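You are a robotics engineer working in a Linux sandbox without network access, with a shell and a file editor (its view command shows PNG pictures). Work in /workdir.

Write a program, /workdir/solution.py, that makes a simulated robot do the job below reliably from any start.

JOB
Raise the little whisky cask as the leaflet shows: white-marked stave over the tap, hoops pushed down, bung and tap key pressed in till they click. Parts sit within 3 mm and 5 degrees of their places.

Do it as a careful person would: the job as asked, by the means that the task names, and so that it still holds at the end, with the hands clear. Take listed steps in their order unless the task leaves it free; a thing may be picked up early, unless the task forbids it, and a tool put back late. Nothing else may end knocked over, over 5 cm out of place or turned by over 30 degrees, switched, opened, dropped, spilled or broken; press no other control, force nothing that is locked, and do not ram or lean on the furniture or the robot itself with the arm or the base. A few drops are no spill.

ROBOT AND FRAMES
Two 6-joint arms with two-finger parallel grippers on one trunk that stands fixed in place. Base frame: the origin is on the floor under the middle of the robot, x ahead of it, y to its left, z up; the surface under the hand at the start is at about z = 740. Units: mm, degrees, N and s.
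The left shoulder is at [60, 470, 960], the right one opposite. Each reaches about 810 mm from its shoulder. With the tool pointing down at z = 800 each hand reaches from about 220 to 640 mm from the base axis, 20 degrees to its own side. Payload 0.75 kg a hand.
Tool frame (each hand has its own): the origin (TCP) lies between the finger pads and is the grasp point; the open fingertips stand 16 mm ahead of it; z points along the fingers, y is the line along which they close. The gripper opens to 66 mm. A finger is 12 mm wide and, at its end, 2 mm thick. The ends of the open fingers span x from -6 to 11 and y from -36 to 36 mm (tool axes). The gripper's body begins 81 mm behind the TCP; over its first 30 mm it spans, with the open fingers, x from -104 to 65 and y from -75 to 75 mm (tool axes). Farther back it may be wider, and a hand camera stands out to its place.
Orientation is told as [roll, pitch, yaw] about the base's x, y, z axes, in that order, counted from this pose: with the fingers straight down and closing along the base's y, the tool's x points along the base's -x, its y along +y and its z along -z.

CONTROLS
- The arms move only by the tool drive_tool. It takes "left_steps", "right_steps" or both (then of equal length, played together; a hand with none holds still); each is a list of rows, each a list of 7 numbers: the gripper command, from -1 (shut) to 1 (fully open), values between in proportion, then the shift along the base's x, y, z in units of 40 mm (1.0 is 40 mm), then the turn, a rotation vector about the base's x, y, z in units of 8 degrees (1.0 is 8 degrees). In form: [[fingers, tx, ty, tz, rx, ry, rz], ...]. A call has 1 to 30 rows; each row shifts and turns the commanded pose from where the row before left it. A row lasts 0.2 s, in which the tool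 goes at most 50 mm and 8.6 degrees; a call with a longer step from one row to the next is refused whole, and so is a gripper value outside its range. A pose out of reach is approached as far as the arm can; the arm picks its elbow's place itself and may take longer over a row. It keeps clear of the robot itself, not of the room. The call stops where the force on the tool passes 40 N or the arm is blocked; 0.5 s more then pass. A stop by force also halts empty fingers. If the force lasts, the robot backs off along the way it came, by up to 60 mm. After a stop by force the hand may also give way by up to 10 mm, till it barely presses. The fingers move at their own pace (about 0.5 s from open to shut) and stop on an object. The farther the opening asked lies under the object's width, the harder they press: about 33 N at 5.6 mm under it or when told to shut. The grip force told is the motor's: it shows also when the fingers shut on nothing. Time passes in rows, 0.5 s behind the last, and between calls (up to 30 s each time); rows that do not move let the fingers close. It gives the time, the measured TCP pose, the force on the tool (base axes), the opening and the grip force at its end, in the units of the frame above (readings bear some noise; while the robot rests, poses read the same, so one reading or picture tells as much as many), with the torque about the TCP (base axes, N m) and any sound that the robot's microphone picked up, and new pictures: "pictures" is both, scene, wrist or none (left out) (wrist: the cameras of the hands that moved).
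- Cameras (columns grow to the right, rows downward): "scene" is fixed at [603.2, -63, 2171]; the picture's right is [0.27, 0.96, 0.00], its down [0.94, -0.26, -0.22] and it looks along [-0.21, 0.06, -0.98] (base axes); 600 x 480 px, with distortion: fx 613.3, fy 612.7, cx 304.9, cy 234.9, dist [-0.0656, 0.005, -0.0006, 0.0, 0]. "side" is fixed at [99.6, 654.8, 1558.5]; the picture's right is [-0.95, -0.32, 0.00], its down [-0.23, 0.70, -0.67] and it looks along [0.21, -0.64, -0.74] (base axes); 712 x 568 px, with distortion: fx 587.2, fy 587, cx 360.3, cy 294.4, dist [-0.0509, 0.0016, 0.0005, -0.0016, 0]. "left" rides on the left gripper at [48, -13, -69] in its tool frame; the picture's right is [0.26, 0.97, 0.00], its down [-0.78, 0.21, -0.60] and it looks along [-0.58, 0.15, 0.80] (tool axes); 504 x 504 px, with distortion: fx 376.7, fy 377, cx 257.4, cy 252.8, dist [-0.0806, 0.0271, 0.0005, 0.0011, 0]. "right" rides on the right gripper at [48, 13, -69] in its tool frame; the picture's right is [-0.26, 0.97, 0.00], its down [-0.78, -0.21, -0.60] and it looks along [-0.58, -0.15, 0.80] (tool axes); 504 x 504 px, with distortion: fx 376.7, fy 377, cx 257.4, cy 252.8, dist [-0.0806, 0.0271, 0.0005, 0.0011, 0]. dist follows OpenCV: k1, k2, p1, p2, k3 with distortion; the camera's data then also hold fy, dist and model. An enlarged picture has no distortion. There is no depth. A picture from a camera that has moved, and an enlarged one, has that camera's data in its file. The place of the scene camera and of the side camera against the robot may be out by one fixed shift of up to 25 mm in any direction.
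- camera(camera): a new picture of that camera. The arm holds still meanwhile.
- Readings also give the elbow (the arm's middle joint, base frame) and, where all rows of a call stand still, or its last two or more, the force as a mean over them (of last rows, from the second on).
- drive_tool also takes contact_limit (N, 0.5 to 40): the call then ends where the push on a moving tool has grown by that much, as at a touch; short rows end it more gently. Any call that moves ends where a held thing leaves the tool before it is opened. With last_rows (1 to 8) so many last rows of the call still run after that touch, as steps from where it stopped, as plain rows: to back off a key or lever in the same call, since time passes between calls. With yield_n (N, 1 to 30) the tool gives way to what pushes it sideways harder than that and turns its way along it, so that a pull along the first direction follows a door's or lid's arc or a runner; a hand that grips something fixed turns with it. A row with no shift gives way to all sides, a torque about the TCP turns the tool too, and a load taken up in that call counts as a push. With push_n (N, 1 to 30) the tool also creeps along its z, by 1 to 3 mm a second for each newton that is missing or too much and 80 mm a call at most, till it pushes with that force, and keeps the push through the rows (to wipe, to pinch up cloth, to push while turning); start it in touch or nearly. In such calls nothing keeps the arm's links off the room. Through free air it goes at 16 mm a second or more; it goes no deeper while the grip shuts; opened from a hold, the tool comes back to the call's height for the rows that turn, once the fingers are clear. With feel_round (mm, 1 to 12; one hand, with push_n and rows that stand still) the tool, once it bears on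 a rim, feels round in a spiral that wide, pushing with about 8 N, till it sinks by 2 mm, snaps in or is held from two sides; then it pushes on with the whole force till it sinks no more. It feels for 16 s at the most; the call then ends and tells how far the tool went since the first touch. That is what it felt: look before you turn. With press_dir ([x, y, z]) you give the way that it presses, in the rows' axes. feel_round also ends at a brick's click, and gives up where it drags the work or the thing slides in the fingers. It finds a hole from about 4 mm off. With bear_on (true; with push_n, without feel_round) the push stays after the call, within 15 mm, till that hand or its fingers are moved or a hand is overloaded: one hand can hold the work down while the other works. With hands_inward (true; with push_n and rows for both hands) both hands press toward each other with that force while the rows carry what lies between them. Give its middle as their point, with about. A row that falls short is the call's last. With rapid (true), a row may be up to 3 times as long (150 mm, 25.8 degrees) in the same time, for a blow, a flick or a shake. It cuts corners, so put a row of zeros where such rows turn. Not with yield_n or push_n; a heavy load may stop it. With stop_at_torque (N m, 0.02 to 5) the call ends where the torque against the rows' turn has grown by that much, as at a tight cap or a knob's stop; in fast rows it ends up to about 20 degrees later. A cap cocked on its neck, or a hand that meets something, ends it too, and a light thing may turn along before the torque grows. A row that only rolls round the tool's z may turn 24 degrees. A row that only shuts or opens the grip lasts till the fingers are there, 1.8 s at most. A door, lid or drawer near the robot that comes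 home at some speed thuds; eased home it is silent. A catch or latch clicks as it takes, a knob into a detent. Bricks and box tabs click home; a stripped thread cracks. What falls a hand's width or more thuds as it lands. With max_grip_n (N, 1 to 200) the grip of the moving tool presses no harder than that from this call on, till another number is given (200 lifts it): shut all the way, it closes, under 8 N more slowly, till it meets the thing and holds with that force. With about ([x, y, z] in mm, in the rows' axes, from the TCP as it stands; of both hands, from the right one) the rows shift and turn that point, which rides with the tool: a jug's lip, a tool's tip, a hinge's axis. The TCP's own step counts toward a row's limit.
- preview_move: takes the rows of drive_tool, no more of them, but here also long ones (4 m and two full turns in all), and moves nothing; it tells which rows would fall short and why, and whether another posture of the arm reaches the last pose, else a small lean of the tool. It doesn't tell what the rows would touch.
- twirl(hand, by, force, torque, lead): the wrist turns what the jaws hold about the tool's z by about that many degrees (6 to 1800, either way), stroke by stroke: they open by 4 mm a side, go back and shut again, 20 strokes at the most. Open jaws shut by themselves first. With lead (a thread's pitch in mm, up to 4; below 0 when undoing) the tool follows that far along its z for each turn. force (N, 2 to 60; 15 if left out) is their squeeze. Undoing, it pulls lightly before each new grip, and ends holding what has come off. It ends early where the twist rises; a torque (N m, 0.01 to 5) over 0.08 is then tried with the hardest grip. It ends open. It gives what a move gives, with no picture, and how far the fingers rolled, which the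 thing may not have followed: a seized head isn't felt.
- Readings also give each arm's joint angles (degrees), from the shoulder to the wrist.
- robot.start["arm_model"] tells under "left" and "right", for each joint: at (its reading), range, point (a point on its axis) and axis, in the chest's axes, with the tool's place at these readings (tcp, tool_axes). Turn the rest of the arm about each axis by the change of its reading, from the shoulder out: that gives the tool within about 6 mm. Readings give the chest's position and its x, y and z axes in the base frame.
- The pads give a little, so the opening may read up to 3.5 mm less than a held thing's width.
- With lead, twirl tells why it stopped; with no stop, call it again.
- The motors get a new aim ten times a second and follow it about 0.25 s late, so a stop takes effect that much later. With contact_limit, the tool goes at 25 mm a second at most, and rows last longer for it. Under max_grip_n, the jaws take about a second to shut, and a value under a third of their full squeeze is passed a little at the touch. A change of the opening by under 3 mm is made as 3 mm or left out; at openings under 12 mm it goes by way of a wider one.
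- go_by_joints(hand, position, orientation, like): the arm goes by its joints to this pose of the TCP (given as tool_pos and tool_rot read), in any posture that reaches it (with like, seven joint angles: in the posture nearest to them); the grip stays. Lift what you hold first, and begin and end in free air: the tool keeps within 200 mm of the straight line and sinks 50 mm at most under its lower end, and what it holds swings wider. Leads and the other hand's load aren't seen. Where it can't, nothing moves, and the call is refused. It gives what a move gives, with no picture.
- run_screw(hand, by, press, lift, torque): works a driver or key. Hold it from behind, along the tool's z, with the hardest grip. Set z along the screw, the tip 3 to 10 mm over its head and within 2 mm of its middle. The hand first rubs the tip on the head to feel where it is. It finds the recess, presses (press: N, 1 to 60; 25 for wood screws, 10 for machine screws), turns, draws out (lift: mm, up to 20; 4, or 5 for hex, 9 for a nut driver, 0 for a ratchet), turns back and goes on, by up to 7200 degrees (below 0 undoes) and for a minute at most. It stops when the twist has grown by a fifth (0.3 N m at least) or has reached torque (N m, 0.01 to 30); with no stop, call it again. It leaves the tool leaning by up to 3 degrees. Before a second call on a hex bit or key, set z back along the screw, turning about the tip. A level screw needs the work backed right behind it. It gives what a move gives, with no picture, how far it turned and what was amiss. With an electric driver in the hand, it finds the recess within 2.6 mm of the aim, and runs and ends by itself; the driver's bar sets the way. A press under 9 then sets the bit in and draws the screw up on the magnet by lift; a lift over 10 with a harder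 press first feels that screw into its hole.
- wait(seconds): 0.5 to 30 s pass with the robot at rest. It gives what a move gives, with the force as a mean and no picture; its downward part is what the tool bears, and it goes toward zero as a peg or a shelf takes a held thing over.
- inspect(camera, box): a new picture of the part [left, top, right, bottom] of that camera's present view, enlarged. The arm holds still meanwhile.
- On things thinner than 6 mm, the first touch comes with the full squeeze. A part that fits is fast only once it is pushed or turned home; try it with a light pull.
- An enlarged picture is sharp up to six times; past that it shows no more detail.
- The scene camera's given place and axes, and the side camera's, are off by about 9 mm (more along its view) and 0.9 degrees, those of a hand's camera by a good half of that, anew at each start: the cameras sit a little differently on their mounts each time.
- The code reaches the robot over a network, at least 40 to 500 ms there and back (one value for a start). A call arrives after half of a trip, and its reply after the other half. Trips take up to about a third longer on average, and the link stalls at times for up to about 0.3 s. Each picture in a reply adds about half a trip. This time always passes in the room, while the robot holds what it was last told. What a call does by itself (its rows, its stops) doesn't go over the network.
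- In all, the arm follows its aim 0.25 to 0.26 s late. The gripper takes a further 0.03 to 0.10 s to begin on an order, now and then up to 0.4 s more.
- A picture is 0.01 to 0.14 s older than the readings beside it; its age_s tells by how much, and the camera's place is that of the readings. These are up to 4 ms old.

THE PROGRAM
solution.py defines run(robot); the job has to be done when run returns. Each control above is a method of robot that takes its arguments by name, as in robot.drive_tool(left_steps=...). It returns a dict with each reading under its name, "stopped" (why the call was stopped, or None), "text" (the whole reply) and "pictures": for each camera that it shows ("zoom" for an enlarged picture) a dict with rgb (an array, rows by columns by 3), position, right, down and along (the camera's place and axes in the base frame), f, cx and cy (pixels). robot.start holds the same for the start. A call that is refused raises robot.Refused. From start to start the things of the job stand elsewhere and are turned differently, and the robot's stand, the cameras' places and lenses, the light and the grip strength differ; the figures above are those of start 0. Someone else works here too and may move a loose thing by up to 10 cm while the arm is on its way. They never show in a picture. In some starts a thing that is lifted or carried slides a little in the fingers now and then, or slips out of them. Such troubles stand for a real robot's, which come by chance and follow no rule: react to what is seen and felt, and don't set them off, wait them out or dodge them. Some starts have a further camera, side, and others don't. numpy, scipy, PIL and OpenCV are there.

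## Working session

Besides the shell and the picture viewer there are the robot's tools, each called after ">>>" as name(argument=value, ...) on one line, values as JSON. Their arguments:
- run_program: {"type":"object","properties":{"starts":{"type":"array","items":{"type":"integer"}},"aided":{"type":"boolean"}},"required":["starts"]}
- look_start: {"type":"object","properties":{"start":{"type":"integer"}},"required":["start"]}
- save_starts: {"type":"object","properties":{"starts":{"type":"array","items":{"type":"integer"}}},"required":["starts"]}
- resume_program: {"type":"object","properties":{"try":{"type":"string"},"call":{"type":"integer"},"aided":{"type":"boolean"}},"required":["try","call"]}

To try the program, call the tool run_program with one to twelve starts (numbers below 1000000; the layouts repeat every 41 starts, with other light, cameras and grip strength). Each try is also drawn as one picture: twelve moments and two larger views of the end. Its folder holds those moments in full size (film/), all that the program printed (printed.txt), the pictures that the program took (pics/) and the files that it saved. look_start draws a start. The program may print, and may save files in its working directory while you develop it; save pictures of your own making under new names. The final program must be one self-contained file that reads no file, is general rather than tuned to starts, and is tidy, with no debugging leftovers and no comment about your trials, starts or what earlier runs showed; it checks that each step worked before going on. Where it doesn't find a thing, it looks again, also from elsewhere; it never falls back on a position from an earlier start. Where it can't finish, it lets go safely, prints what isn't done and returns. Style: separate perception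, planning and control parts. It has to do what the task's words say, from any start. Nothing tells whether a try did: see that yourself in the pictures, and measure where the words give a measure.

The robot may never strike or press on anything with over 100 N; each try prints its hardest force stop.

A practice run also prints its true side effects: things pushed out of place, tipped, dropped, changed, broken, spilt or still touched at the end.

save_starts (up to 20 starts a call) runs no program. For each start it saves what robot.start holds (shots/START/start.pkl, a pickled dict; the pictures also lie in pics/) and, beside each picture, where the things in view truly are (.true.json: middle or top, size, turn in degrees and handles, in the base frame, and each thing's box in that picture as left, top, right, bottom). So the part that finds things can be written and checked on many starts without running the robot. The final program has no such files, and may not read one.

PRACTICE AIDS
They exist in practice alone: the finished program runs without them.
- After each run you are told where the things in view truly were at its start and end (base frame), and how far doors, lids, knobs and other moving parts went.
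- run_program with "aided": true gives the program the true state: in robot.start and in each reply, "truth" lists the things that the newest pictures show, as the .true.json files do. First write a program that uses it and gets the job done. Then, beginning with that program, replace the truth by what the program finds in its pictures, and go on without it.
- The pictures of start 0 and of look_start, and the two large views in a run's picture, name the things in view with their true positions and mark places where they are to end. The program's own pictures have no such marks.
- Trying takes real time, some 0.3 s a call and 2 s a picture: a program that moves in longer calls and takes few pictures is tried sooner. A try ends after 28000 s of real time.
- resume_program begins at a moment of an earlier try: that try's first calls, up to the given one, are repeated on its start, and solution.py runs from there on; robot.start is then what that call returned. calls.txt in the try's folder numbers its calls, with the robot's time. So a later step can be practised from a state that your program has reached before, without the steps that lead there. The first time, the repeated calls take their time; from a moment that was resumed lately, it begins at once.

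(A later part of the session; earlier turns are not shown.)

```bash
cd /workdir; cat src/10_geometry.py src/20_shapes.py src/25_world.py
```

```text
"""Raise a small whisky cask: twelve staves, three hoops, lid, bung and tap key.

Parts of this file: geometry, the arms' kinematics, shapes of the things, perception,
planning, control, and the steps of the job.  Units are mm, degrees and N.
"""
import collections
import contextlib
import functools
import itertools

import cv2
import numpy as np
from scipy.sparse.csgraph import dijkstra
from scipy.spatial import ConvexHull
from scipy.spatial.distance import cdist
from scipy.spatial.transform import Rotation

cv2.setNumThreads(1)

# ======================================================================================
# Geometry
# ======================================================================================

EX, EY, EZ = np.eye(3)
RAD = np.pi / 180


def unit(v):
    v = np.asarray(v, float)
    return v / np.maximum(np.linalg.norm(v, axis=-1, keepdims=True), 1e-12)


def length(v):
    return float(np.linalg.norm(v))


def wrap(angle, period=360.0):
    return (angle + period / 2) % period - period / 2


def heading(azimuth):
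    return np.array([np.cos(azimuth * RAD), np.sin(azimuth * RAD), 0.0])


def azimuth_of(v):
    return float(np.degrees(np.arctan2(v[1], v[0])))


def angle_between(a, b):
    return float(np.degrees(np.arccos(np.clip(unit(a) @ unit(b), -1, 1))))


def turn(vector):
    """The rotation matrix of a rotation vector."""
    return Rotation.from_rotvec(np.array(vector, float), degrees=True).as_matrix()


def turn_vector(matrix):
    return Rotation.from_matrix(np.array(matrix)).as_rotvec(degrees=True)


def about(axis, angle):
    """The rotation about x, y or z (0, 1, 2); for many angles, many rotations."""
    angle = np.asarray(angle, float) * RAD
    i, j = (axis + 1) % 3, (axis + 2) % 3
    R = np.zeros(angle.shape + (3, 3))
    R[..., axis, axis] = 1
    R[..., i, i] = R[..., j, j] = np.cos(angle)
    R[..., j, i] = np.sin(angle)
    R[..., i, j] = -R[..., j, i]
    return R


about_x, about_y, about_z = (functools.partial(about, axis) for axis in range(3))


def rotated(R, v):
    return (R @ np.asarray(v, float)[..., None])[..., 0]


class Pose:
    """A rigid placement, or an array of them; a @ b is b, given in a's frame, seen from outside."""
    __slots__ = ("R", "t")

    def __init__(self, R=None, t=(0, 0, 0)):
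        self.R = np.eye(3) if R is None else np.asarray(R, float)
        self.t = np.asarray(t, float)

    @staticmethod
    def stack(poses):
        return Pose([pose.R for pose in poses], [pose.t for pose in poses])

    def __getitem__(self, index):
        return Pose(self.R[index], self.t[index])

    def __matmul__(self, other):
        return Pose(self.R @ other.R, rotated(self.R, other.t) + self.t)

    def __call__(self, points):
        points = np.asarray(points, float)
        return points @ self.R.swapaxes(-1, -2) + (self.t[..., None, :] if points.ndim > 1 else self.t)

    def inverse(self):
        back = self.R.swapaxes(-1, -2)
        return Pose(back, -rotated(back, self.t))

    def local(self, points):
        return (np.asarray(points, float) - self.t) @ self.R

    def shifted(self, shift):
        t = self.t + shift
        return Pose(np.broadcast_to(self.R, t.shape[:-1] + (3, 3)), t)

    def turned(self, vector, centre):
        R = turn(vector)
        return Pose(R @ self.R, rotated(R, self.t - centre) + centre)

    def moved(self, step):
        """Shifted by step[:3] and turned about its own origin by step[3:]."""
        return Pose(turn(step[..., 3:]) @ self.R, self.t + step[..., :3])

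    def step_to(self, other):
        return np.concatenate([other.t - self.t, turn_vector(other.R @ self.R.swapaxes(-1, -2))], -1)


def standing(x, y, z, yaw=0.0):
    return Pose(about_z(yaw), (x, y, z))


def axes_from(z, y):
    """Axes with the given z, and y as near to the given one as can be."""
    z = unit(z)
    x = unit(np.cross(y, z))
    return np.column_stack([x, np.cross(z, x), z])


# ======================================================================================
# Kinematics
# ======================================================================================

HANDS = ("left", "right")
FINGERS_DOWN = np.diag([-1.0, 1.0, -1.0])
UPPER_ARM = np.array([59.55, 0.0, 300.0])
FOREARM = 300.0
WRIST_TO_TCP = 199.7
JOINT_LOW = np.array([-130, -80, 23, -150, 8, -172.0])
JOINT_HIGH = np.array([130, 68, 165, 150, 122, 172.0])


def pose_from_reading(position, angles):
    return Pose(Rotation.from_euler("xyz", angles, degrees=True).as_matrix() @ FINGERS_DOWN, position)


def angles_of(pose):
    return Rotation.from_matrix(pose.R @ FINGERS_DOWN).as_euler("xyz", degrees=True)


class Chain:
    """One arm's links.  Joints count alike on both arms: the left one's readings are mirrored."""

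    def __init__(self, hand, start):
        self.shoulder = np.array(start["arm_model"][hand]["point"][1]) + np.round(start["chest position"])
        self.signs = np.array([-1, 1, 1, -1, 1, -1.0]) if hand == "left" else np.ones(6)

    def joints_of(self, reading):
        return np.delete(np.array(reading, float), 2) * self.signs

    def links(self, q):
        """The tool's pose, and a point and the axis of each joint."""
        waist = about_z(q[..., 0])
        fore = waist @ about_y(q[..., 1] + q[..., 2])
        rolled = fore @ about_z(q[..., 3])
        tool = rolled @ about_y(q[..., 4]) @ about_z(q[..., 5])
        elbow = self.shoulder + waist @ about_y(q[..., 1]) @ UPPER_ARM
        wrist = elbow + fore[..., 2] * FOREARM
        shoulder = self.shoulder + 0 * elbow
        points = np.stack([shoulder, shoulder, elbow, wrist, wrist, wrist], -2)
        axes = np.stack([waist[..., 2], waist[..., 1], waist[..., 1], fore[..., 2], rolled[..., 1], tool[..., 2]], -2)
        return Pose(tool, wrist + tool[..., 2] * WRIST_TO_TCP), points, axes

    def tool(self, q):
        return self.links(q)[0]

    def jacobian(self, q, point=None):
        """The step (mm, degrees) of the tool, or of a point riding on it, for one degree of each joint."""
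        tool, points, axes = self.links(q)
        levers = (tool.t if point is None else point)[..., None, :] - points
        return np.concatenate([np.cross(axes, levers) * RAD, axes], -1).swapaxes(-1, -2)

    def solve(self, pose):
        """The joints for a pose (elbow up, wrist bent forward); not numbers where it is too far."""
        wrist = pose.t - pose.R[..., 2] * WRIST_TO_TCP - self.shoulder
        upper, bend = length(UPPER_ARM), np.arctan2(UPPER_ARM[0], UPPER_ARM[2])
        cosine = ((wrist ** 2).sum(-1) - upper ** 2 - FOREARM ** 2) / (2 * upper * FOREARM)
        elbow = np.arccos(np.where(np.abs(cosine) <= 1, cosine, np.nan))
        lean = np.arctan2(np.hypot(wrist[..., 0], wrist[..., 1]), wrist[..., 2])
        lean = lean - np.arctan2(FOREARM * np.sin(elbow), upper + FOREARM * cosine) - bend
        waist = np.arctan2(wrist[..., 1], wrist[..., 0])
        M = (about_z(waist / RAD) @ about_y((lean + elbow + bend) / RAD)).swapaxes(-1, -2) @ pose.R
        return np.stack([waist, lean, elbow + bend, np.arctan2(M[..., 1, 2], M[..., 0, 2]),
                         np.arccos(np.clip(M[..., 2, 2], -1, 1)), np.arctan2(M[..., 2, 1], -M[..., 2, 0])], -1) / RAD
# ======================================================================================
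# Shapes of the things, each in its own frame
# ======================================================================================

TABLE = 740.0


def line(a, b, count):
    """Points along a straight edge, each with its direction."""
    a, b = np.asarray(a, float), np.asarray(b, float)
    along = (np.arange(count) + 0.5) / count
    return np.c_[a + (b - a) * along[:, None], np.tile(unit(b - a), (count, 1))]


def outline(corners, spacing):
    pairs = zip(corners, np.roll(corners, -1, axis=0))
    return np.vstack([line(a, b, max(1, round(length(b - a) / spacing))) for a, b in pairs])


def circle(radius, z, count, x=0.0, y=0.0):
    a = (np.arange(count) + 0.5) / count * 2 * np.pi
    return np.c_[x + radius * np.cos(a), y + radius * np.sin(a), z + 0 * a, -np.sin(a), np.cos(a), 0 * a]


def flanks(radius, low, high, eye, count, x=0.0):
    """The two sides of an upright cylinder as the eye sees them."""
    toward = eye - (x, 0, 0)
    half = np.degrees(np.arccos(min(radius / max(length(toward[:2]), 1e-6), 1)))
    feet = [radius * heading(azimuth_of(toward) + s * half) + (x, 0, 0) for s in (-1, 1)]
    return np.vstack([line(foot + low * EZ, foot + high * EZ, count) for foot in feet])


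def box_corners(x0, x1, y0, y1, z):
    return np.array([[x0, y0, z], [x1, y0, z], [x1, y1, z], [x0, y1, z]], float)


class Solid:
    """A convex body, kept as its corners and its faces' planes."""

    def __init__(self, corners, planes=None):
        self.corners = np.asarray(corners, float)
        if planes is None:
            planes = np.unique(np.round(ConvexHull(self.corners).equations, 4), axis=0)
        self.planes = planes
        self.low, self.high = self.corners.min(0), self.corners.max(0)
        self.centre = (self.low + self.high) / 2
        self.radius = np.linalg.norm(self.corners - self.centre, axis=1).max()

    def placed(self, pose):
        normals = self.planes[:, :3] @ pose.R.T
        return Solid(pose(self.corners), np.c_[normals, self.planes[:, 3] - normals @ pose.t])

    def gap(self, points):
        """How far points lie outside (never too much), below 0 inside."""
        return (points @ self.planes[:, :3].T + self.planes[:, 3]).max(-1)

    def hides(self, points, eye, grown=-0.25):
        result = np.zeros(len(points), bool)
        passing = np.linalg.norm(np.cross(unit(points - eye), self.centre - eye), axis=1) < self.radius + 3
        if passing.any():
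            start = points[passing] @ self.planes[:, :3].T + self.planes[:, 3] - grown
            rate = (self.planes[:, :3] @ eye + self.planes[:, 3] - grown) - start
            with np.errstate(all="ignore"):
                cross = -start / rate
            enter = np.where(rate < 0, cross, 0).max(1)
            leave = np.where(rate >= 0, cross, 1).min(1)
            result[passing] = np.maximum(enter, 0) < np.minimum(leave, 1)
        return result


def block(x0, x1, y0, y1, z0, z1):
    return Solid(list(itertools.product((x0, x1), (y0, y1), (z0, z1))))


def drum(radius, low, high, x=0.0, sides=20):
    return Solid(np.vstack([circle(radius, z, sides, x)[:, :3] for z in (low, high)]))


def ring_solids(inner, outer, low, high, pieces=12):
    angles = np.linspace(0, 360 / pieces, 3)
    piece = Solid([r * heading(a) + z * EZ for a in angles for r in (inner, outer) for z in (low, high)])
    return [piece.placed(Pose(about_z(360 / pieces * k))) for k in range(pieces)]


class Shape:
    """Edges to look for, solids that hide edges and stand in the way, and points on the skin."""
    fixed_edges = np.zeros((0, 6))
    solids = ()

    def edges(self, eye):
        return self.fixed_edges


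class BaseShape(Shape):
    """The stand with its groove, the twelve-sided liner and the tap.  The tap points along +x."""
    FLOOR, RIM, TOP, NECK = 62.2, 71.9, 168.4, 188.1
    FOOT_APOTHEM, TOP_APOTHEM = 57.0, 47.8
    TAP_X, TAP_TOP, TAP_BOTTOM, TAP_RADIUS, PIPE = 89.2, 92.1, 70.1, 10.3, 78.4

    def __init__(self):
        corners = np.array([heading(15 + 30 * k) for k in range(12)]) / np.cos(15 * RAD)
        top = corners * self.TOP_APOTHEM + self.TOP * EZ
        foot = corners * self.FOOT_APOTHEM + self.FLOOR * EZ
        self.fixed_edges = np.vstack(
            [outline(top, 4), outline(foot, 10)] + [line(a, b, 7) for a, b in zip(top, foot)]
            + [circle(11.8, self.NECK, 20), circle(9.0, self.NECK, 16), circle(11.8, self.TOP, 12),
               circle(77.1, self.RIM, 90), circle(68.7, self.RIM, 72), circle(77.1, 46.6, 40),
               circle(self.TAP_RADIUS, self.TAP_TOP, 24, self.TAP_X), circle(6.3, self.TAP_TOP, 14, self.TAP_X)])
        self.solids = [Solid(np.vstack([top, foot])), drum(11.8, self.TOP, self.NECK), drum(77.1, 46.6, self.FLOOR, sides=32),
                       drum(self.TAP_RADIUS, self.TAP_BOTTOM, self.TAP_TOP, self.TAP_X)]
        self.solids += ring_solids(69.3, 77.1, self.FLOOR, self.RIM)

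    def edges(self, eye):
        across = unit(np.cross(EX, eye - self.PIPE * EZ)) * 4.5
        pipe = [line((57, 0, self.PIPE) + s * across, (77, 0, self.PIPE) + s * across, 5) for s in (-1, 1)]
        return np.vstack([self.fixed_edges, flanks(11.8, self.TOP, self.NECK, eye, 4), *pipe,
                          flanks(self.TAP_RADIUS, self.TAP_BOTTOM, self.TAP_TOP, eye, 4, self.TAP_X)])


class StaveShape(Shape):
    """The origin is in the middle of the foot; z runs to the narrow top, the rounded side faces -y."""
    LENGTH, THICKNESS = 140.0, 9.0

    def __init__(self):
        def section(outer, inner, z):
            return np.array([[-inner, 4.5, z], [inner, 4.5, z], [outer, -2.4, z], [outer / 2, -4.0, z],
                             [0, -4.5, z], [-outer / 2, -4.0, z], [-outer, -2.4, z]])
        top, foot = section(13.75, 11.6, self.LENGTH), section(16.6, 14.9, 0.0)
        sides = [line(top[k], foot[k], 12) for k in (0, 1, 2, 6)]
        self.fixed_edges = np.vstack([outline(top, 3.5), outline(foot, 5), *sides])
        self.solids = [Solid(np.vstack([top, foot]))]
        self.skin = np.vstack([top, foot, *[side[:, :3] for side in sides]])


class RackShape(Shape):
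    """The board with two rows of six slots.  The origin is under the first slot."""
    TOP, SLOT_FLOOR = 21.7, 5.0
    SLOTS = [(64.0 * row, 37.0 * place) for place in range(6) for row in range(2)]

    def __init__(self):
        top = box_corners(-27.9, 92.0, -17.4, 202.7, self.TOP)
        foot = top * (1, 1, 0)
        slots = [outline(box_corners(x - 17.9, x + 17.9, y - 5.6, y + 5.6, self.TOP), 8) for x, y in self.SLOTS]
        self.fixed_edges = np.vstack([outline(top, 5), outline(foot, 12), *slots])
        self.solids = [Solid(np.vstack([top, foot]))]

    def slot(self, index):
        return standing(*self.SLOTS[index], self.SLOT_FLOOR)


FINGERTIP = np.array([3.2, 0.0, 16.3])


def finger_point(x, outward, z, side, width):
    return np.array([x, side * (width / 2 + outward), z])


def finger_edges(width):
    """The outline of the fingers that their own camera sees, in the tool's frame."""
    edges = []
    for side in (-1, 1):
        near, far = finger_point(8.0, 0, 16.4, side, width), finger_point(-1.7, -0.1, 16.1, side, width)
        edges += [line(near, far, 10)[1:-1], line(far, finger_point(-18.9, 4.7, -31, side, width), 24)[1:],
                  line(near + (0, side * 2, 0), finger_point(17.6, 22.3, -31, side, width), 24)[1:24 if width > 45 else 12]]
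    return np.vstack(edges)


def finger_solids(width):
    """Each finger's blade and its root."""
    blade = [(8, 0, 16.4), (-1.7, 0, 16.4), (8, 2, 16.4), (-1.7, 2, 16.4),
             (17.6, 4.7, -31), (-18.9, 4.7, -31), (17.6, 22.3, -31), (-18.9, 22.3, -31)]
    root = blade[4:] + [(x, d, -81) for x in (-36, 28) for d in (6, 42)]
    return [Solid([finger_point(*p, side, width) for p in part]) for side in (-1, 1) for part in (blade, root)]


@functools.lru_cache(maxsize=None)
def hand_balls(width):
    """Balls (x, y, z, radius) in the tool's frame that stand for fingers, rail, cameras and motor."""
    balls = [(x, y, -98, 22) for x in (-12, 12) for y in range(-56, 57, 28)]
    balls += [(-82, 0, -112, 34), (-45, 0, -125, 24), (53, -9, -75, 20), (53, 9, -75, 20), (0, 0, -135, 36), (0, 0, -170, 36)]
    for side in (-1, 1):
        for back in (0, 0.07, 0.15, 0.23, 0.32, 0.42, 0.53, 0.66, 0.82, 1):
            xs, outwards = (8 + 9.6 * back, 3.2 - 3.8 * back, -1.7 - 17.2 * back), (4.7 * back, 2 + 20.3 * back)
            balls += [(*finger_point(x, d, 16.4 - 47.4 * back, side, width), 0) for x in xs for d in outwards]
        balls += [(*finger_point(x, d, z, side, width), 16) for x, d, z in ((-8, 18, -46), (10, 18, -46), (-14, 24, -68), (12, 24, -68))]
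    return np.array(balls, float)


BASE, STAVE, RACK = BaseShape(), StaveShape(), RackShape()



# ======================================================================================
# What is known of the bench and the arms
# ======================================================================================
# The bench's frame has its origin on the table under the cask's axis; the tap points along -x.

BASE_POSE = standing(0, 0, 0, 180)
RACK_POSE = standing(11.0, 135.9, 0)
FIXTURES = [(BASE, BASE_POSE), (RACK, RACK_POSE)]
FIXTURE_SOLIDS = [solid.placed(pose) for shape, pose in FIXTURES for solid in shape.solids]
TABLE_TOP = block(-900, 900, -900, 900, -200, 0)
LOOSE_LAYER = block(-900, 900, -900, 900, -200, 42)
KEEP_OUT = [Solid([(x, y, z) for y in (-270, 230) for x, z in ((235, 0), (235, 60), (340, 330), (700, 330), (700, 0))]),
            block(-200, 700, 395, 1200, 0, 150), block(120, 700, -500, -315, 365, 560), block(420, 900, -900, 1200, 0, 900)]
LEAN = 5.0


def stave_seat(place, lift=0.0, out=0.0, lean=LEAN):
    """A stave's pose at one of the twelve places, counted from the tap; lift goes along the liner."""
    inner_edge = Pose(about_x(-lean), (0, -BASE.FOOT_APOTHEM - out + lift * np.tan(LEAN * RAD), BASE.FLOOR + lift))
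    return standing(0, 0, 0, 270 + 30 * place) @ inner_edge @ Pose(t=(0, -STAVE.THICKNESS / 2, 0))


class Thing:
    """A loose part.  Its pose is None while nobody knows where it is."""

    def __init__(self, name, shape, pose=None):
        self.name, self.shape, self.pose = name, shape, pose

    def solids(self):
        return [] if self.pose is None else [solid.placed(self.pose) for solid in self.shape.solids]


class Arm:
    """One arm: its readings, what it holds, and the calibration that turns readings into true poses."""

    def __init__(self, hand, start):
        self.hand, self.chain = hand, Chain(hand, start)
        self.offsets, self.mount, self.stand = np.zeros(6), Pose(), standing(0, 0, -TABLE)
        self.held, self.grip = None, None
        self.read(start)

    def read(self, reply):
        told = self.chain.joints_of(reply[self.hand + "_joint angles"])
        pose = pose_from_reading(reply[self.hand + "_tool_pos"], reply[self.hand + "_tool_rot"])
        J, weights = self.chain.jacobian(told), np.array([0.1, 0.1, 0.1, 1, 1, 1])
        self.q = told + np.linalg.solve(J.T * weights @ J + np.eye(6), J.T * weights @ self.chain.tool(told).step_to(pose))
        self.width = reply[self.hand + "_gripper_width"]

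    @property
    def tool(self):
        return self.tool_at(self.q)

    def tool_at(self, q):
        return self.stand @ self.chain.tool(q + self.offsets)

    def joints_for(self, tool, spare=0.0):
        """The readings that go with a tool pose; not numbers unless all joints have that much to spare."""
        q = self.chain.solve(self.stand.inverse() @ tool) - self.offsets
        usable = ((q > JOINT_LOW + spare) & (q < JOINT_HIGH - spare)).all(-1, keepdims=True)
        return np.where(usable, q, np.nan)

    def balls(self, q, width, load=()):
        """Centres and radii of balls that stand for the arm, the hand and points that it carries."""
        tool, joints, _ = self.chain.links(q + self.offsets)
        hand = np.vstack([hand_balls(round(width)), np.c_[np.reshape(load, (-1, 3)), np.zeros(len(load))]])
        share = np.linspace(0, 1, 7)[:, None]
        limbs = [joints[..., [a], :] * (1 - share) + joints[..., [a + 1], :] * share for a in (1, 2)]
        centres = np.concatenate([tool(hand[:, :3])] + limbs, -2)
        return self.stand(centres), np.r_[hand[:, 3], np.full(14, 42.0)]

    def plate(self):
        """The plate that the arms stand on; it ends short of the table."""
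        edge = min(200.0, self.stand.inverse().t[0] - 195)
        return block(-400, edge, -700, 700, 0, 835).placed(self.stand)


class World:
    """The arms and the parts.  A grip is the tool's pose in the frame of the thing it holds."""

    def __init__(self, start):
        self.arms = [Arm(hand, start) for hand in HANDS]
        self.staves = [Thing("stave", STAVE, RACK_POSE @ RACK.slot(index)) for index in range(12)]
        self.things = list(self.staves)

    def other(self, arm):
        return self.arms[1 - self.arms.index(arm)]

    def solids(self, without=()):
        return FIXTURE_SOLIDS + [solid for thing in self.things if thing not in without for solid in thing.solids()]
```

```bash
cd /workdir; cat src/30_pictures.py src/35_calibration.py
```

```text
# ======================================================================================
# Perception: pictures, and the fitting of shapes to their edges
# ======================================================================================

class Shot:
    """A picture with its lens, and the camera's pose as far as it is known."""

    def __init__(self, picture):
        self.rgb = picture["rgb"]
        self.focal = np.array([picture["f"], picture.get("fy", picture["f"])])
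        self.centre = np.array([picture["cx"], picture["cy"]])
        self.distortion = np.array(picture.get("dist", np.zeros(5)), float)
        u, _, vt = np.linalg.svd(np.column_stack([picture["right"], picture["down"], picture["along"]]))
        self.pose = Pose(u @ vt, picture["position"])
        self.size = np.array(self.rgb.shape[1::-1])
        self.tone = cv2.GaussianBlur(np.sqrt(self.rgb.astype(np.float32) + 6) * 16, (0, 0), 0.8)
        self.free = np.ones(self.rgb.shape[:2], np.uint8)
        self._grain = {}

    def image_of(self, local):
        xy = local[..., :2] / np.maximum(local[..., 2:], 1.0)
        x, y = xy[..., 0], xy[..., 1]
        r2 = np.minimum(x * x + y * y, 2.0)
        k1, k2, p1, p2 = self.distortion[:4]
        k = 1 + k1 * r2 + k2 * r2 * r2
        bent = np.stack([x * k + 2 * p1 * x * y + p2 * (r2 + 2 * x * x), y * k + p1 * (r2 + 2 * y * y) + 2 * p2 * x * y], -1)
        return bent * self.focal + self.centre

    def project(self, points):
        return self.image_of(self.pose.local(points))

    def rays(self, pixels):
        lens = np.array([[self.focal[0], 0, self.centre[0]], [0, self.focal[1], self.centre[1]], [0, 0, 1]])
        flat = cv2.undistortPoints(np.array(pixels, float).reshape(-1, 1, 2), lens, self.distortion)[:, 0]
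        return unit(np.c_[flat, np.ones(len(flat))]) @ self.pose.R.T

    def on_level(self, pixels, z):
        rays = self.rays(pixels)
        return self.pose.t + rays * ((z - self.pose.t[2]) / np.minimum(rays[:, 2], -1e-3))[:, None]

    def shows(self, points):
        """Which points lie in the picture and not behind the camera's own fingers."""
        local = self.pose.local(points)
        pixels = self.image_of(local)
        inside = (pixels > 3).all(-1) & (pixels < self.size - 4).all(-1) & (local[..., 2] > 20)
        whole = np.clip(pixels, 0, self.size - 1).astype(int)
        return inside & (self.free[whole[..., 1], whole[..., 0]] > 0)

    def cover(self, points, margin=3):
        """Leave out of all searches what the hull of these points covers."""
        corners = cv2.convexHull(np.round(np.clip(self.project(points), -3000, 3000)).astype(np.int32))
        cv2.fillConvexPoly(self.free, corners, 0)
        cv2.polylines(self.free, [corners], True, 0, 2 * margin + 1)

    def edge_normals(self, edges):
        pixels = self.project(edges[:, :3])
        along = unit(self.project(edges[:, :3] + 0.2 * edges[:, 3:]) - pixels)
        return pixels, np.c_[-along[:, 1], along[:, 0]]

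    def grain(self, blur):
        """Per pixel, the direction of the edge there as a doubled angle; near 0 where there is none."""
        if blur not in self._grain:
            gx, gy = cv2.Sobel(self.tone, cv2.CV_32F, 1, 0) / 8, cv2.Sobel(self.tone, cv2.CV_32F, 0, 1) / 8
            xx, yy, xy = (gx * gx).sum(2), (gy * gy).sum(2), (gx * gy).sum(2)
            sharp = np.dstack([xx - yy, 2 * xy]) * (self.free / (xx + yy + 9))[..., None]
            self._grain[blur] = cv2.GaussianBlur(sharp, (0, 0), blur)
        return self._grain[blur]

    def sample(self, image, pixels):
        pixels = np.asarray(pixels, np.float32)
        flat = pixels.reshape(-1, pixels.shape[-2], 2)
        values = cv2.remap(image, flat, None, cv2.INTER_LINEAR, borderMode=cv2.BORDER_REPLICATE)
        return values.reshape(pixels.shape[:-1] + image.shape[2:])

    def find_edges(self, pixels, normals, reach, faintest=1.5):
        """For each pixel, how far along its normal the likeliest edge lies, and whether there is one."""
        steps = np.arange(-reach - 2, reach + 3)
        across = pixels[:, None] + normals[:, None] * steps[None, :, None]
        along = np.c_[-normals[:, 1], normals[:, 0]][:, None]
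        profile = sum(self.sample(self.tone, across + k * along) for k in (-2, -1, 0, 1, 2)) / 5
        slope = np.linalg.norm(profile[:, 2:] - profile[:, :-2], axis=2) / 2
        middle, steps = slope[:, 1:-1], steps[2:-2]
        peak = (middle >= slope[:, 2:]) & (middle > slope[:, :-2]) & (middle > faintest)
        merit = peak * np.sqrt(np.minimum(middle, 25)) * np.exp(-0.5 * (steps / (0.6 * reach)) ** 2)
        best, rows = merit.argmax(1), np.arange(len(pixels))
        a, b, c = (slope[rows, best + k] for k in range(3))
        return steps[best] + 0.5 * (a - c) / np.minimum(a - 2 * b + c, -1e-6), merit[rows, best] > 0


def doubled(normals):
    return np.stack([normals[..., 0] ** 2 - normals[..., 1] ** 2, 2 * normals[..., 0] * normals[..., 1]], -1)


def placed_edges(shape, pose, eye):
    edges = shape.edges(pose.local(eye))
    return np.c_[pose(edges[:, :3]), edges[:, 3:] @ pose.R.T]


def unhidden(points, eye, solids, grown=-0.25):
    keep = np.ones(len(points), bool)
    for solid in solids:
        keep[keep] = ~solid.hides(points[keep], eye, grown)
    return keep


def seen_edges(shot, things, others=(), clipped=True):
    """The edges of (shape, pose) pairs that the shot should show; other solids may hide them."""
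    eye = shot.pose.t
    edges = np.vstack([placed_edges(shape, pose, eye) for shape, pose in things])
    if clipped:
        edges = edges[shot.shows(edges[:, :3])]
    edges = edges[np.abs((unit(edges[:, :3] - eye) * edges[:, 3:]).sum(1)) < 0.995]
    edges = edges[unhidden(edges[:, :3], eye, [s.placed(pose) for shape, pose in things for s in shape.solids])]
    return edges[unhidden(edges[:, :3], eye, others, 0.8)]


class Fit:
    """The outcome of fitting edges: a step along the allowed motions, and how well it is known."""

    def __init__(self, step, information, support, count):
        self.step, self.information, self.support, self.count = step, information, support, count


def edge_equations(shot, edges, centre, move, reach):
    """Per edge found near where the moved edges show: its pixels for each motion, and its offset."""
    R = turn(move[3:])
    arms = (edges[:, :3] - centre) @ R.T
    moved = np.c_[arms + centre + move[:3], edges[:, 3:] @ R.T]
    pixels, normals = shot.edge_normals(moved)
    offset, found = shot.find_edges(pixels, normals, reach)
    per_mm = np.stack([((shot.project(moved[:, :3] + 0.01 * e) - pixels) * normals).sum(1) * 100 for e in np.eye(3)], 1)
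    return np.c_[per_mm, np.cross(arms, per_mm) * RAD, offset][found & shot.shows(moved[:, :3])]


def fit_edges(views, centre, spread, reaches=(6, 4, 3, 2), motions=np.eye(6), start=None):
    """Move edges rigidly (shift, turn about centre) onto the edges in (shot, edges) views.

    The move is a mix of the rows of motions, each expected within its spread.
    """
    views = [(shot, edges) for shot, edges in views if len(edges) >= 6]
    count = sum(len(edges) for _, edges in views)
    prior = np.diag(1 / np.asarray(spread, float) ** 2)
    step = np.zeros(len(motions)) if start is None else np.array(start, float)
    information, support = 0 * prior, 0.0
    for reach in reaches if views else ():
        equations = np.vstack([edge_equations(shot, edges, centre, step @ motions, reach) for shot, edges in views])
        J, offset, change = equations[:, :6] @ motions.T, equations[:, 6], np.zeros(len(step))
        for scale in (reach, reach / 2, reach / 3, reach / 4, reach / 4):
            weight = 1 / (1 + ((offset - J @ change) / scale) ** 2) ** 2 / max(1.0, np.sqrt(len(offset)) / 4)
            information = J.T @ (J * weight[:, None])
            change = np.linalg.solve(information + prior, J.T @ (weight * offset) - prior @ step)
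        step = step + change
        support = float((np.abs(offset - J @ change) < 1.0).sum()) / count
    return Fit(step, information, support, count)


def edge_scores(shot, edges, poses, blur):
    """For many poses of these edges: how well they lie along the picture's, and how many are in view."""
    scores, counts = [], []
    for first in range(0, len(poses.t), 2000):
        seen = shot.pose.inverse() @ poses[first:first + 2000]
        local = seen(edges[:, :3]).astype(np.float32)
        ways = (edges[:, 3:] @ seen.R.swapaxes(-1, -2)).astype(np.float32)
        along = unit(ways[..., :2] * local[..., 2:] - local[..., :2] * ways[..., 2:])
        pixels = shot.image_of(local)
        inside = (pixels > 2).all(-1) & (pixels < shot.size - 3).all(-1) & (shot.sample(shot.free, pixels) > 0)
        scores.append(-((shot.sample(shot.grain(blur), pixels) * doubled(along)).sum(-1) * inside).sum(-1))
        counts.append(inside.sum(-1))
    return np.concatenate(scores), np.concatenate(counts)


def peaks(scores, features, apart, count):
    """The indices of the best scores whose features lie well apart."""
    scores, best = scores.copy(), []
    for _ in range(count):
        best.append(int(scores.argmax()))
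        scores[np.linalg.norm(features - features[best[-1]], axis=1) < apart] = -1e9
    return best


def grid(*ranges):
    return np.stack(np.meshgrid(*ranges, indexing="ij"), -1).reshape(-1, len(ranges)).astype(float)


def span(half, step):
    return np.arange(-(half // step), half // step + 1) * step


def best_shifts(shot, edges, reach, blur, count, variants=((0, 1.0),)):
    """Slide the edges' image over the picture, also turned and scaled: the best (score, pixels)."""
    pixels, normals = shot.edge_normals(edges)
    middle, pad = pixels.mean(0), 3 * reach
    grain = cv2.copyMakeBorder(shot.grain(blur), pad, pad, pad, pad, cv2.BORDER_CONSTANT)
    planes = [np.ascontiguousarray(grain[..., k]) for k in (0, 1)]
    results = []
    for angle, scale in variants:
        R = about_z(angle)[:2, :2]
        varied = (pixels - middle) @ R.T * scale + middle
        score = np.zeros((2 * reach + 1, 2 * reach + 1), np.float32)
        for (x, y), weights in zip(np.round(varied).astype(int) + pad, doubled(normals @ R.T).tolist()):
            if reach <= x < grain.shape[1] - reach and reach <= y < grain.shape[0] - reach:
                for plane, weight in zip(planes, weights):
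                    score += weight * plane[y - reach:y + reach + 1, x - reach:x + reach + 1]
        for _ in range(count):
            y, x = np.unravel_index(score.argmax(), score.shape)
            results.append((float(score[y, x]) / len(edges), varied + (x - reach, y - reach)))
            score[max(y - 5, 0):y + 6, max(x - 5, 0):x + 6] = -1e9
    return sorted(results, key=lambda result: -result[0])[:count]


def step_to_pixels(shot, points, pixels, centre, spread, motions=np.eye(6)):
    """The mix of motions that brings the points' image to these pixels."""
    def image(step):
        move = step @ motions
        return shot.project((points - centre) @ turn(move[3:]).T + centre + move[:3]).ravel()
    step, prior = np.zeros(len(motions)), np.diag(1 / np.asarray(spread, float) ** 2)
    for _ in range(3):
        now = image(step)
        J = np.stack([(image(step + 0.01 * e) - now) * 100 for e in np.eye(len(step))], 1)
        weight = 1 / len(points)
        step = step + np.linalg.solve(weight * J.T @ J + prior, weight * J.T @ (pixels.ravel() - now) - prior @ step)
    return step


def locate_camera(shot, things, others, spread, search):
    """Correct the shot's pose by things whose places are known; search is the doubt in pixels."""
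    before, starts = shot.pose, [np.zeros(6)]
    if search > 5:
        edges = seen_edges(shot, things, others, clipped=False)
        pixels = shot.project(edges[:, :3])
        edges = edges[(pixels > -search).all(1) & (pixels < shot.size + search).all(1)]
        if len(edges) < 20:
            return Fit(np.zeros(6), np.zeros((6, 6)), 0.0, 0)
        edges = edges[::max(1, len(edges) // 220)]
        variants = list(itertools.product((-5, -2.5, 0, 2.5, 5), (0.96, 1, 1.04))) if search > 25 else [(0, 1.0)]
        shifts = best_shifts(shot, edges, search, 2.0 if search > 25 else 1.3, 4 if search > 25 else 2, variants)
        starts = [step_to_pixels(shot, edges[:, :3], moved, before.t, spread) for _, moved in shifts]
    best = None
    for step in starts:
        for reaches in ((7, 5, 4) if search > 25 else (5, 4), (3, 2, 2)):
            shot.pose = camera_after(before, step)
            edges = seen_edges(shot, things, others)
            shot.pose = before
            fit = fit_edges([(shot, edges)], before.t, spread, reaches, start=step)
            step = fit.step
        if best is None or fit.support * np.sqrt(fit.count) > best.support * np.sqrt(best.count):
            best = fit
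    shot.pose = camera_after(before, best.step)
    return best


def camera_after(camera, step):
    """The camera's pose if the things seem moved by this step about the camera's place."""
    R = turn(step[3:]).T
    return Pose(R @ camera.R, camera.t - R @ step[:3])


def cover_fingers(shot, tool, width):
    for side, blade in zip((-1, 1), finger_solids(width)[::2]):
        root = [finger_point(x, d, z, side, width) for x, z in ((-30, -50), (22, -38), (25, -52)) for d in (6, 30)]
        shot.cover(tool(blade.corners), 3)
        shot.cover(tool(np.vstack([blade.corners[4:], root])), 4)


def find_mount(shot, tool, width):
    """The camera's pose in the tool's frame, from the outline of the fingers; and the fit."""
    told = shot.pose
    shot.pose = nominal = tool.inverse() @ told
    edges = finger_edges(width)
    shifts = np.array(list(itertools.product(np.arange(-16, 16.1), np.arange(-14, 14.1), np.arange(-14, 14.1, 2))))
    pixels = shot.project(edges[None, ::2, :3] + shifts[:, None])
    inside = (pixels > 0).all(2) & (pixels < shot.size - 1).all(2)
    grain = shot.sample(shot.grain(2.0), pixels)
    score = ((grain * doubled(shot.edge_normals(edges[::2])[1])).sum(2) * inside).sum(1)
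    fit = fit_edges([(shot, edges)], nominal.t, (7, 7, 7, 0.5, 0.5, 0.5), (8, 6, 4, 3, 2, 2), start=np.r_[shifts[score.argmax()], 0, 0, 0])
    shot.pose = told
    return camera_after(nominal, fit.step), fit



# ======================================================================================
# Perception: finding the bench, and calibrating the arms on it
# ======================================================================================

def find_bench(shot, staves):
    """The bench's pose in the frame that the shot's pose is told in, or None.

    The liner's round top is looked for all over the table.  The rim under it then tells how the
    camera is tilted, and the tap and the rack tell how the bench is turned.
    """
    told = shot.pose
    top = np.vstack([circle(48.7, BASE.TOP, 40), circle(11.8, BASE.NECK, 10), circle(9.0, BASE.NECK, 8)])
    centres = shot.on_level(grid(np.arange(30, 480, 3), np.arange(30, 480, 3)), BASE.TOP)
    centres = centres[np.linalg.norm(centres - told.t, axis=1) < 700]
    scores, _ = edge_scores(shot, top, Pose().shifted(centres - BASE.TOP * EZ), 2.0)
    things, best = FIXTURES + [(stave.shape, stave.pose) for stave in staves], (0.5, None)
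    for centre in centres[peaks(scores, centres, 30, 4)]:
        shot.pose = told
        bench = Pose(t=centre - BASE.TOP * EZ)
        fit = fit_edges([(shot, np.c_[bench(top[:, :3]), top[:, 3:]])], centre, (20, 20, 20), (6, 4, 3), np.eye(6)[:3])
        bench, centre = bench.shifted(fit.step), centre + fit.step
        rim = np.vstack([circle(77.1, BASE.RIM, 60), circle(68.7, BASE.RIM, 60), circle(77.1, 46.6, 60)])
        rim = rim[unhidden(rim[:, :3], bench.local(told.t), BASE.solids)]
        tilted = bench.turned(grid(span(9, 0.75), span(9, 0.75), [0]), centre)
        bench = tilted[edge_scores(shot, rim, tilted, 1.5)[0].argmax()]
        turns = []
        for yaw in range(0, 360, 20):
            shot.pose = (bench @ standing(0, 0, 0, yaw)).inverse() @ told
            edges, near = seen_edges(shot, things, clipped=False)[::3], span(10, 0.5)
            score = edge_scores(shot, edges, Pose().turned(np.outer(near, EZ), 0), 2.0)[0]
            turns.append((score.max(), yaw + near[score.argmax()]))
        for _, yaw in sorted(turns)[:-3:-1]:
            shot.pose = (bench @ standing(0, 0, 0, yaw)).inverse() @ told
            fit = locate_camera(shot, things, (), (15, 15, 15, 3, 3, 3), 12)
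            if fit.count > 300 and fit.support > best[0]:
                best = fit.support, told @ shot.pose.inverse()
        if best[1] is not None:
            break
    shot.pose = told
    return best[1]


def root_of(information):
    values, vectors = np.linalg.eigh(information)
    return (vectors * np.sqrt(np.maximum(values, 0))).T


def loosened(information, slack):
    """What is left of the information if the value itself wanders by the slack."""
    return np.linalg.solve(np.eye(len(slack)) + information * np.square(slack), information)


class Calibration:
    """Fits an arm's joint offsets, camera mount and stand to all its sightings of the bench."""
    OFFSET_SPREAD = np.array([2, 1.5, 2, 4, 3, 4.0])

    def __init__(self, arm):
        self.arm, self.sightings, self.mounts = arm, [], []

    def see_fingers(self, shot):
        mount, fit = find_mount(shot, self.arm.chain.tool(self.arm.q), self.arm.width)
        if fit.support > 0.5 or not self.mounts:
            self.mounts.append((mount, loosened(fit.information, [0.2] * 3 + [0.1] * 3) + np.diag([0.005] * 3 + [1.0] * 3)))
            if not self.sightings:
                self.arm.mount = mount

    def see_bench(self, camera, information):
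        self.sightings.append((self.arm.q, camera, root_of(loosened(information, [0.25] * 3 + [0.04] * 3))))
        for _ in range(4 if len(self.sightings) < 6 else 2):
            self.improve()

    def improve(self):
        arm = self.arm
        q, seen, roots = zip(*self.sightings)
        q, seen, roots = np.array(q), Pose.stack(seen), np.array(roots)
        tools = arm.tool_at(q)
        cameras = tools @ arm.mount
        J = np.zeros((len(q), 6, 18))
        J[:, :, :6] = np.kron(np.eye(2), arm.stand.R) @ arm.chain.jacobian(q + arm.offsets, arm.stand.local(cameras.t))
        J[:, :3, 6:9] = J[:, 3:, 9:12] = tools.R
        J[:, :, 12:] = np.eye(6)
        J[:, :3, 15:] = np.cross(np.eye(3), cameras.t[:, None]).swapaxes(1, 2) * RAD
        misses = rotated(roots, cameras.step_to(seen))
        sizes = np.linalg.norm(misses, axis=1)
        weights = 1 / np.hypot(1, sizes / max(3.0, 2 * np.median(sizes) if len(q) > 5 else 1e9))
        rows, targets = list(roots @ J * weights[:, None, None]), list(misses * weights[:, None])
        for mount, information in self.mounts:
            rows.append(root_of(information) @ np.eye(18)[6:12])
            targets.append(root_of(information) @ arm.mount.step_to(mount))
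        rows += [np.eye(18)[:6] / self.OFFSET_SPREAD[:, None], np.eye(18)[14:17] / [[1.5], [0.15], [0.15]]]
        level = np.r_[arm.stand.inverse().t[2] - TABLE, np.cross(arm.stand.R[:, 2], EZ)[:2] / RAD]
        targets += [-arm.offsets / self.OFFSET_SPREAD, level / [1.5, 0.15, 0.15]]
        step = np.linalg.lstsq(np.vstack(rows), np.concatenate(targets), rcond=None)[0]
        arm.offsets, arm.mount = arm.offsets + step[:6], arm.mount.moved(step[6:12])
        arm.stand = arm.stand.turned(step[15:], 0).shifted(step[12:15])
```

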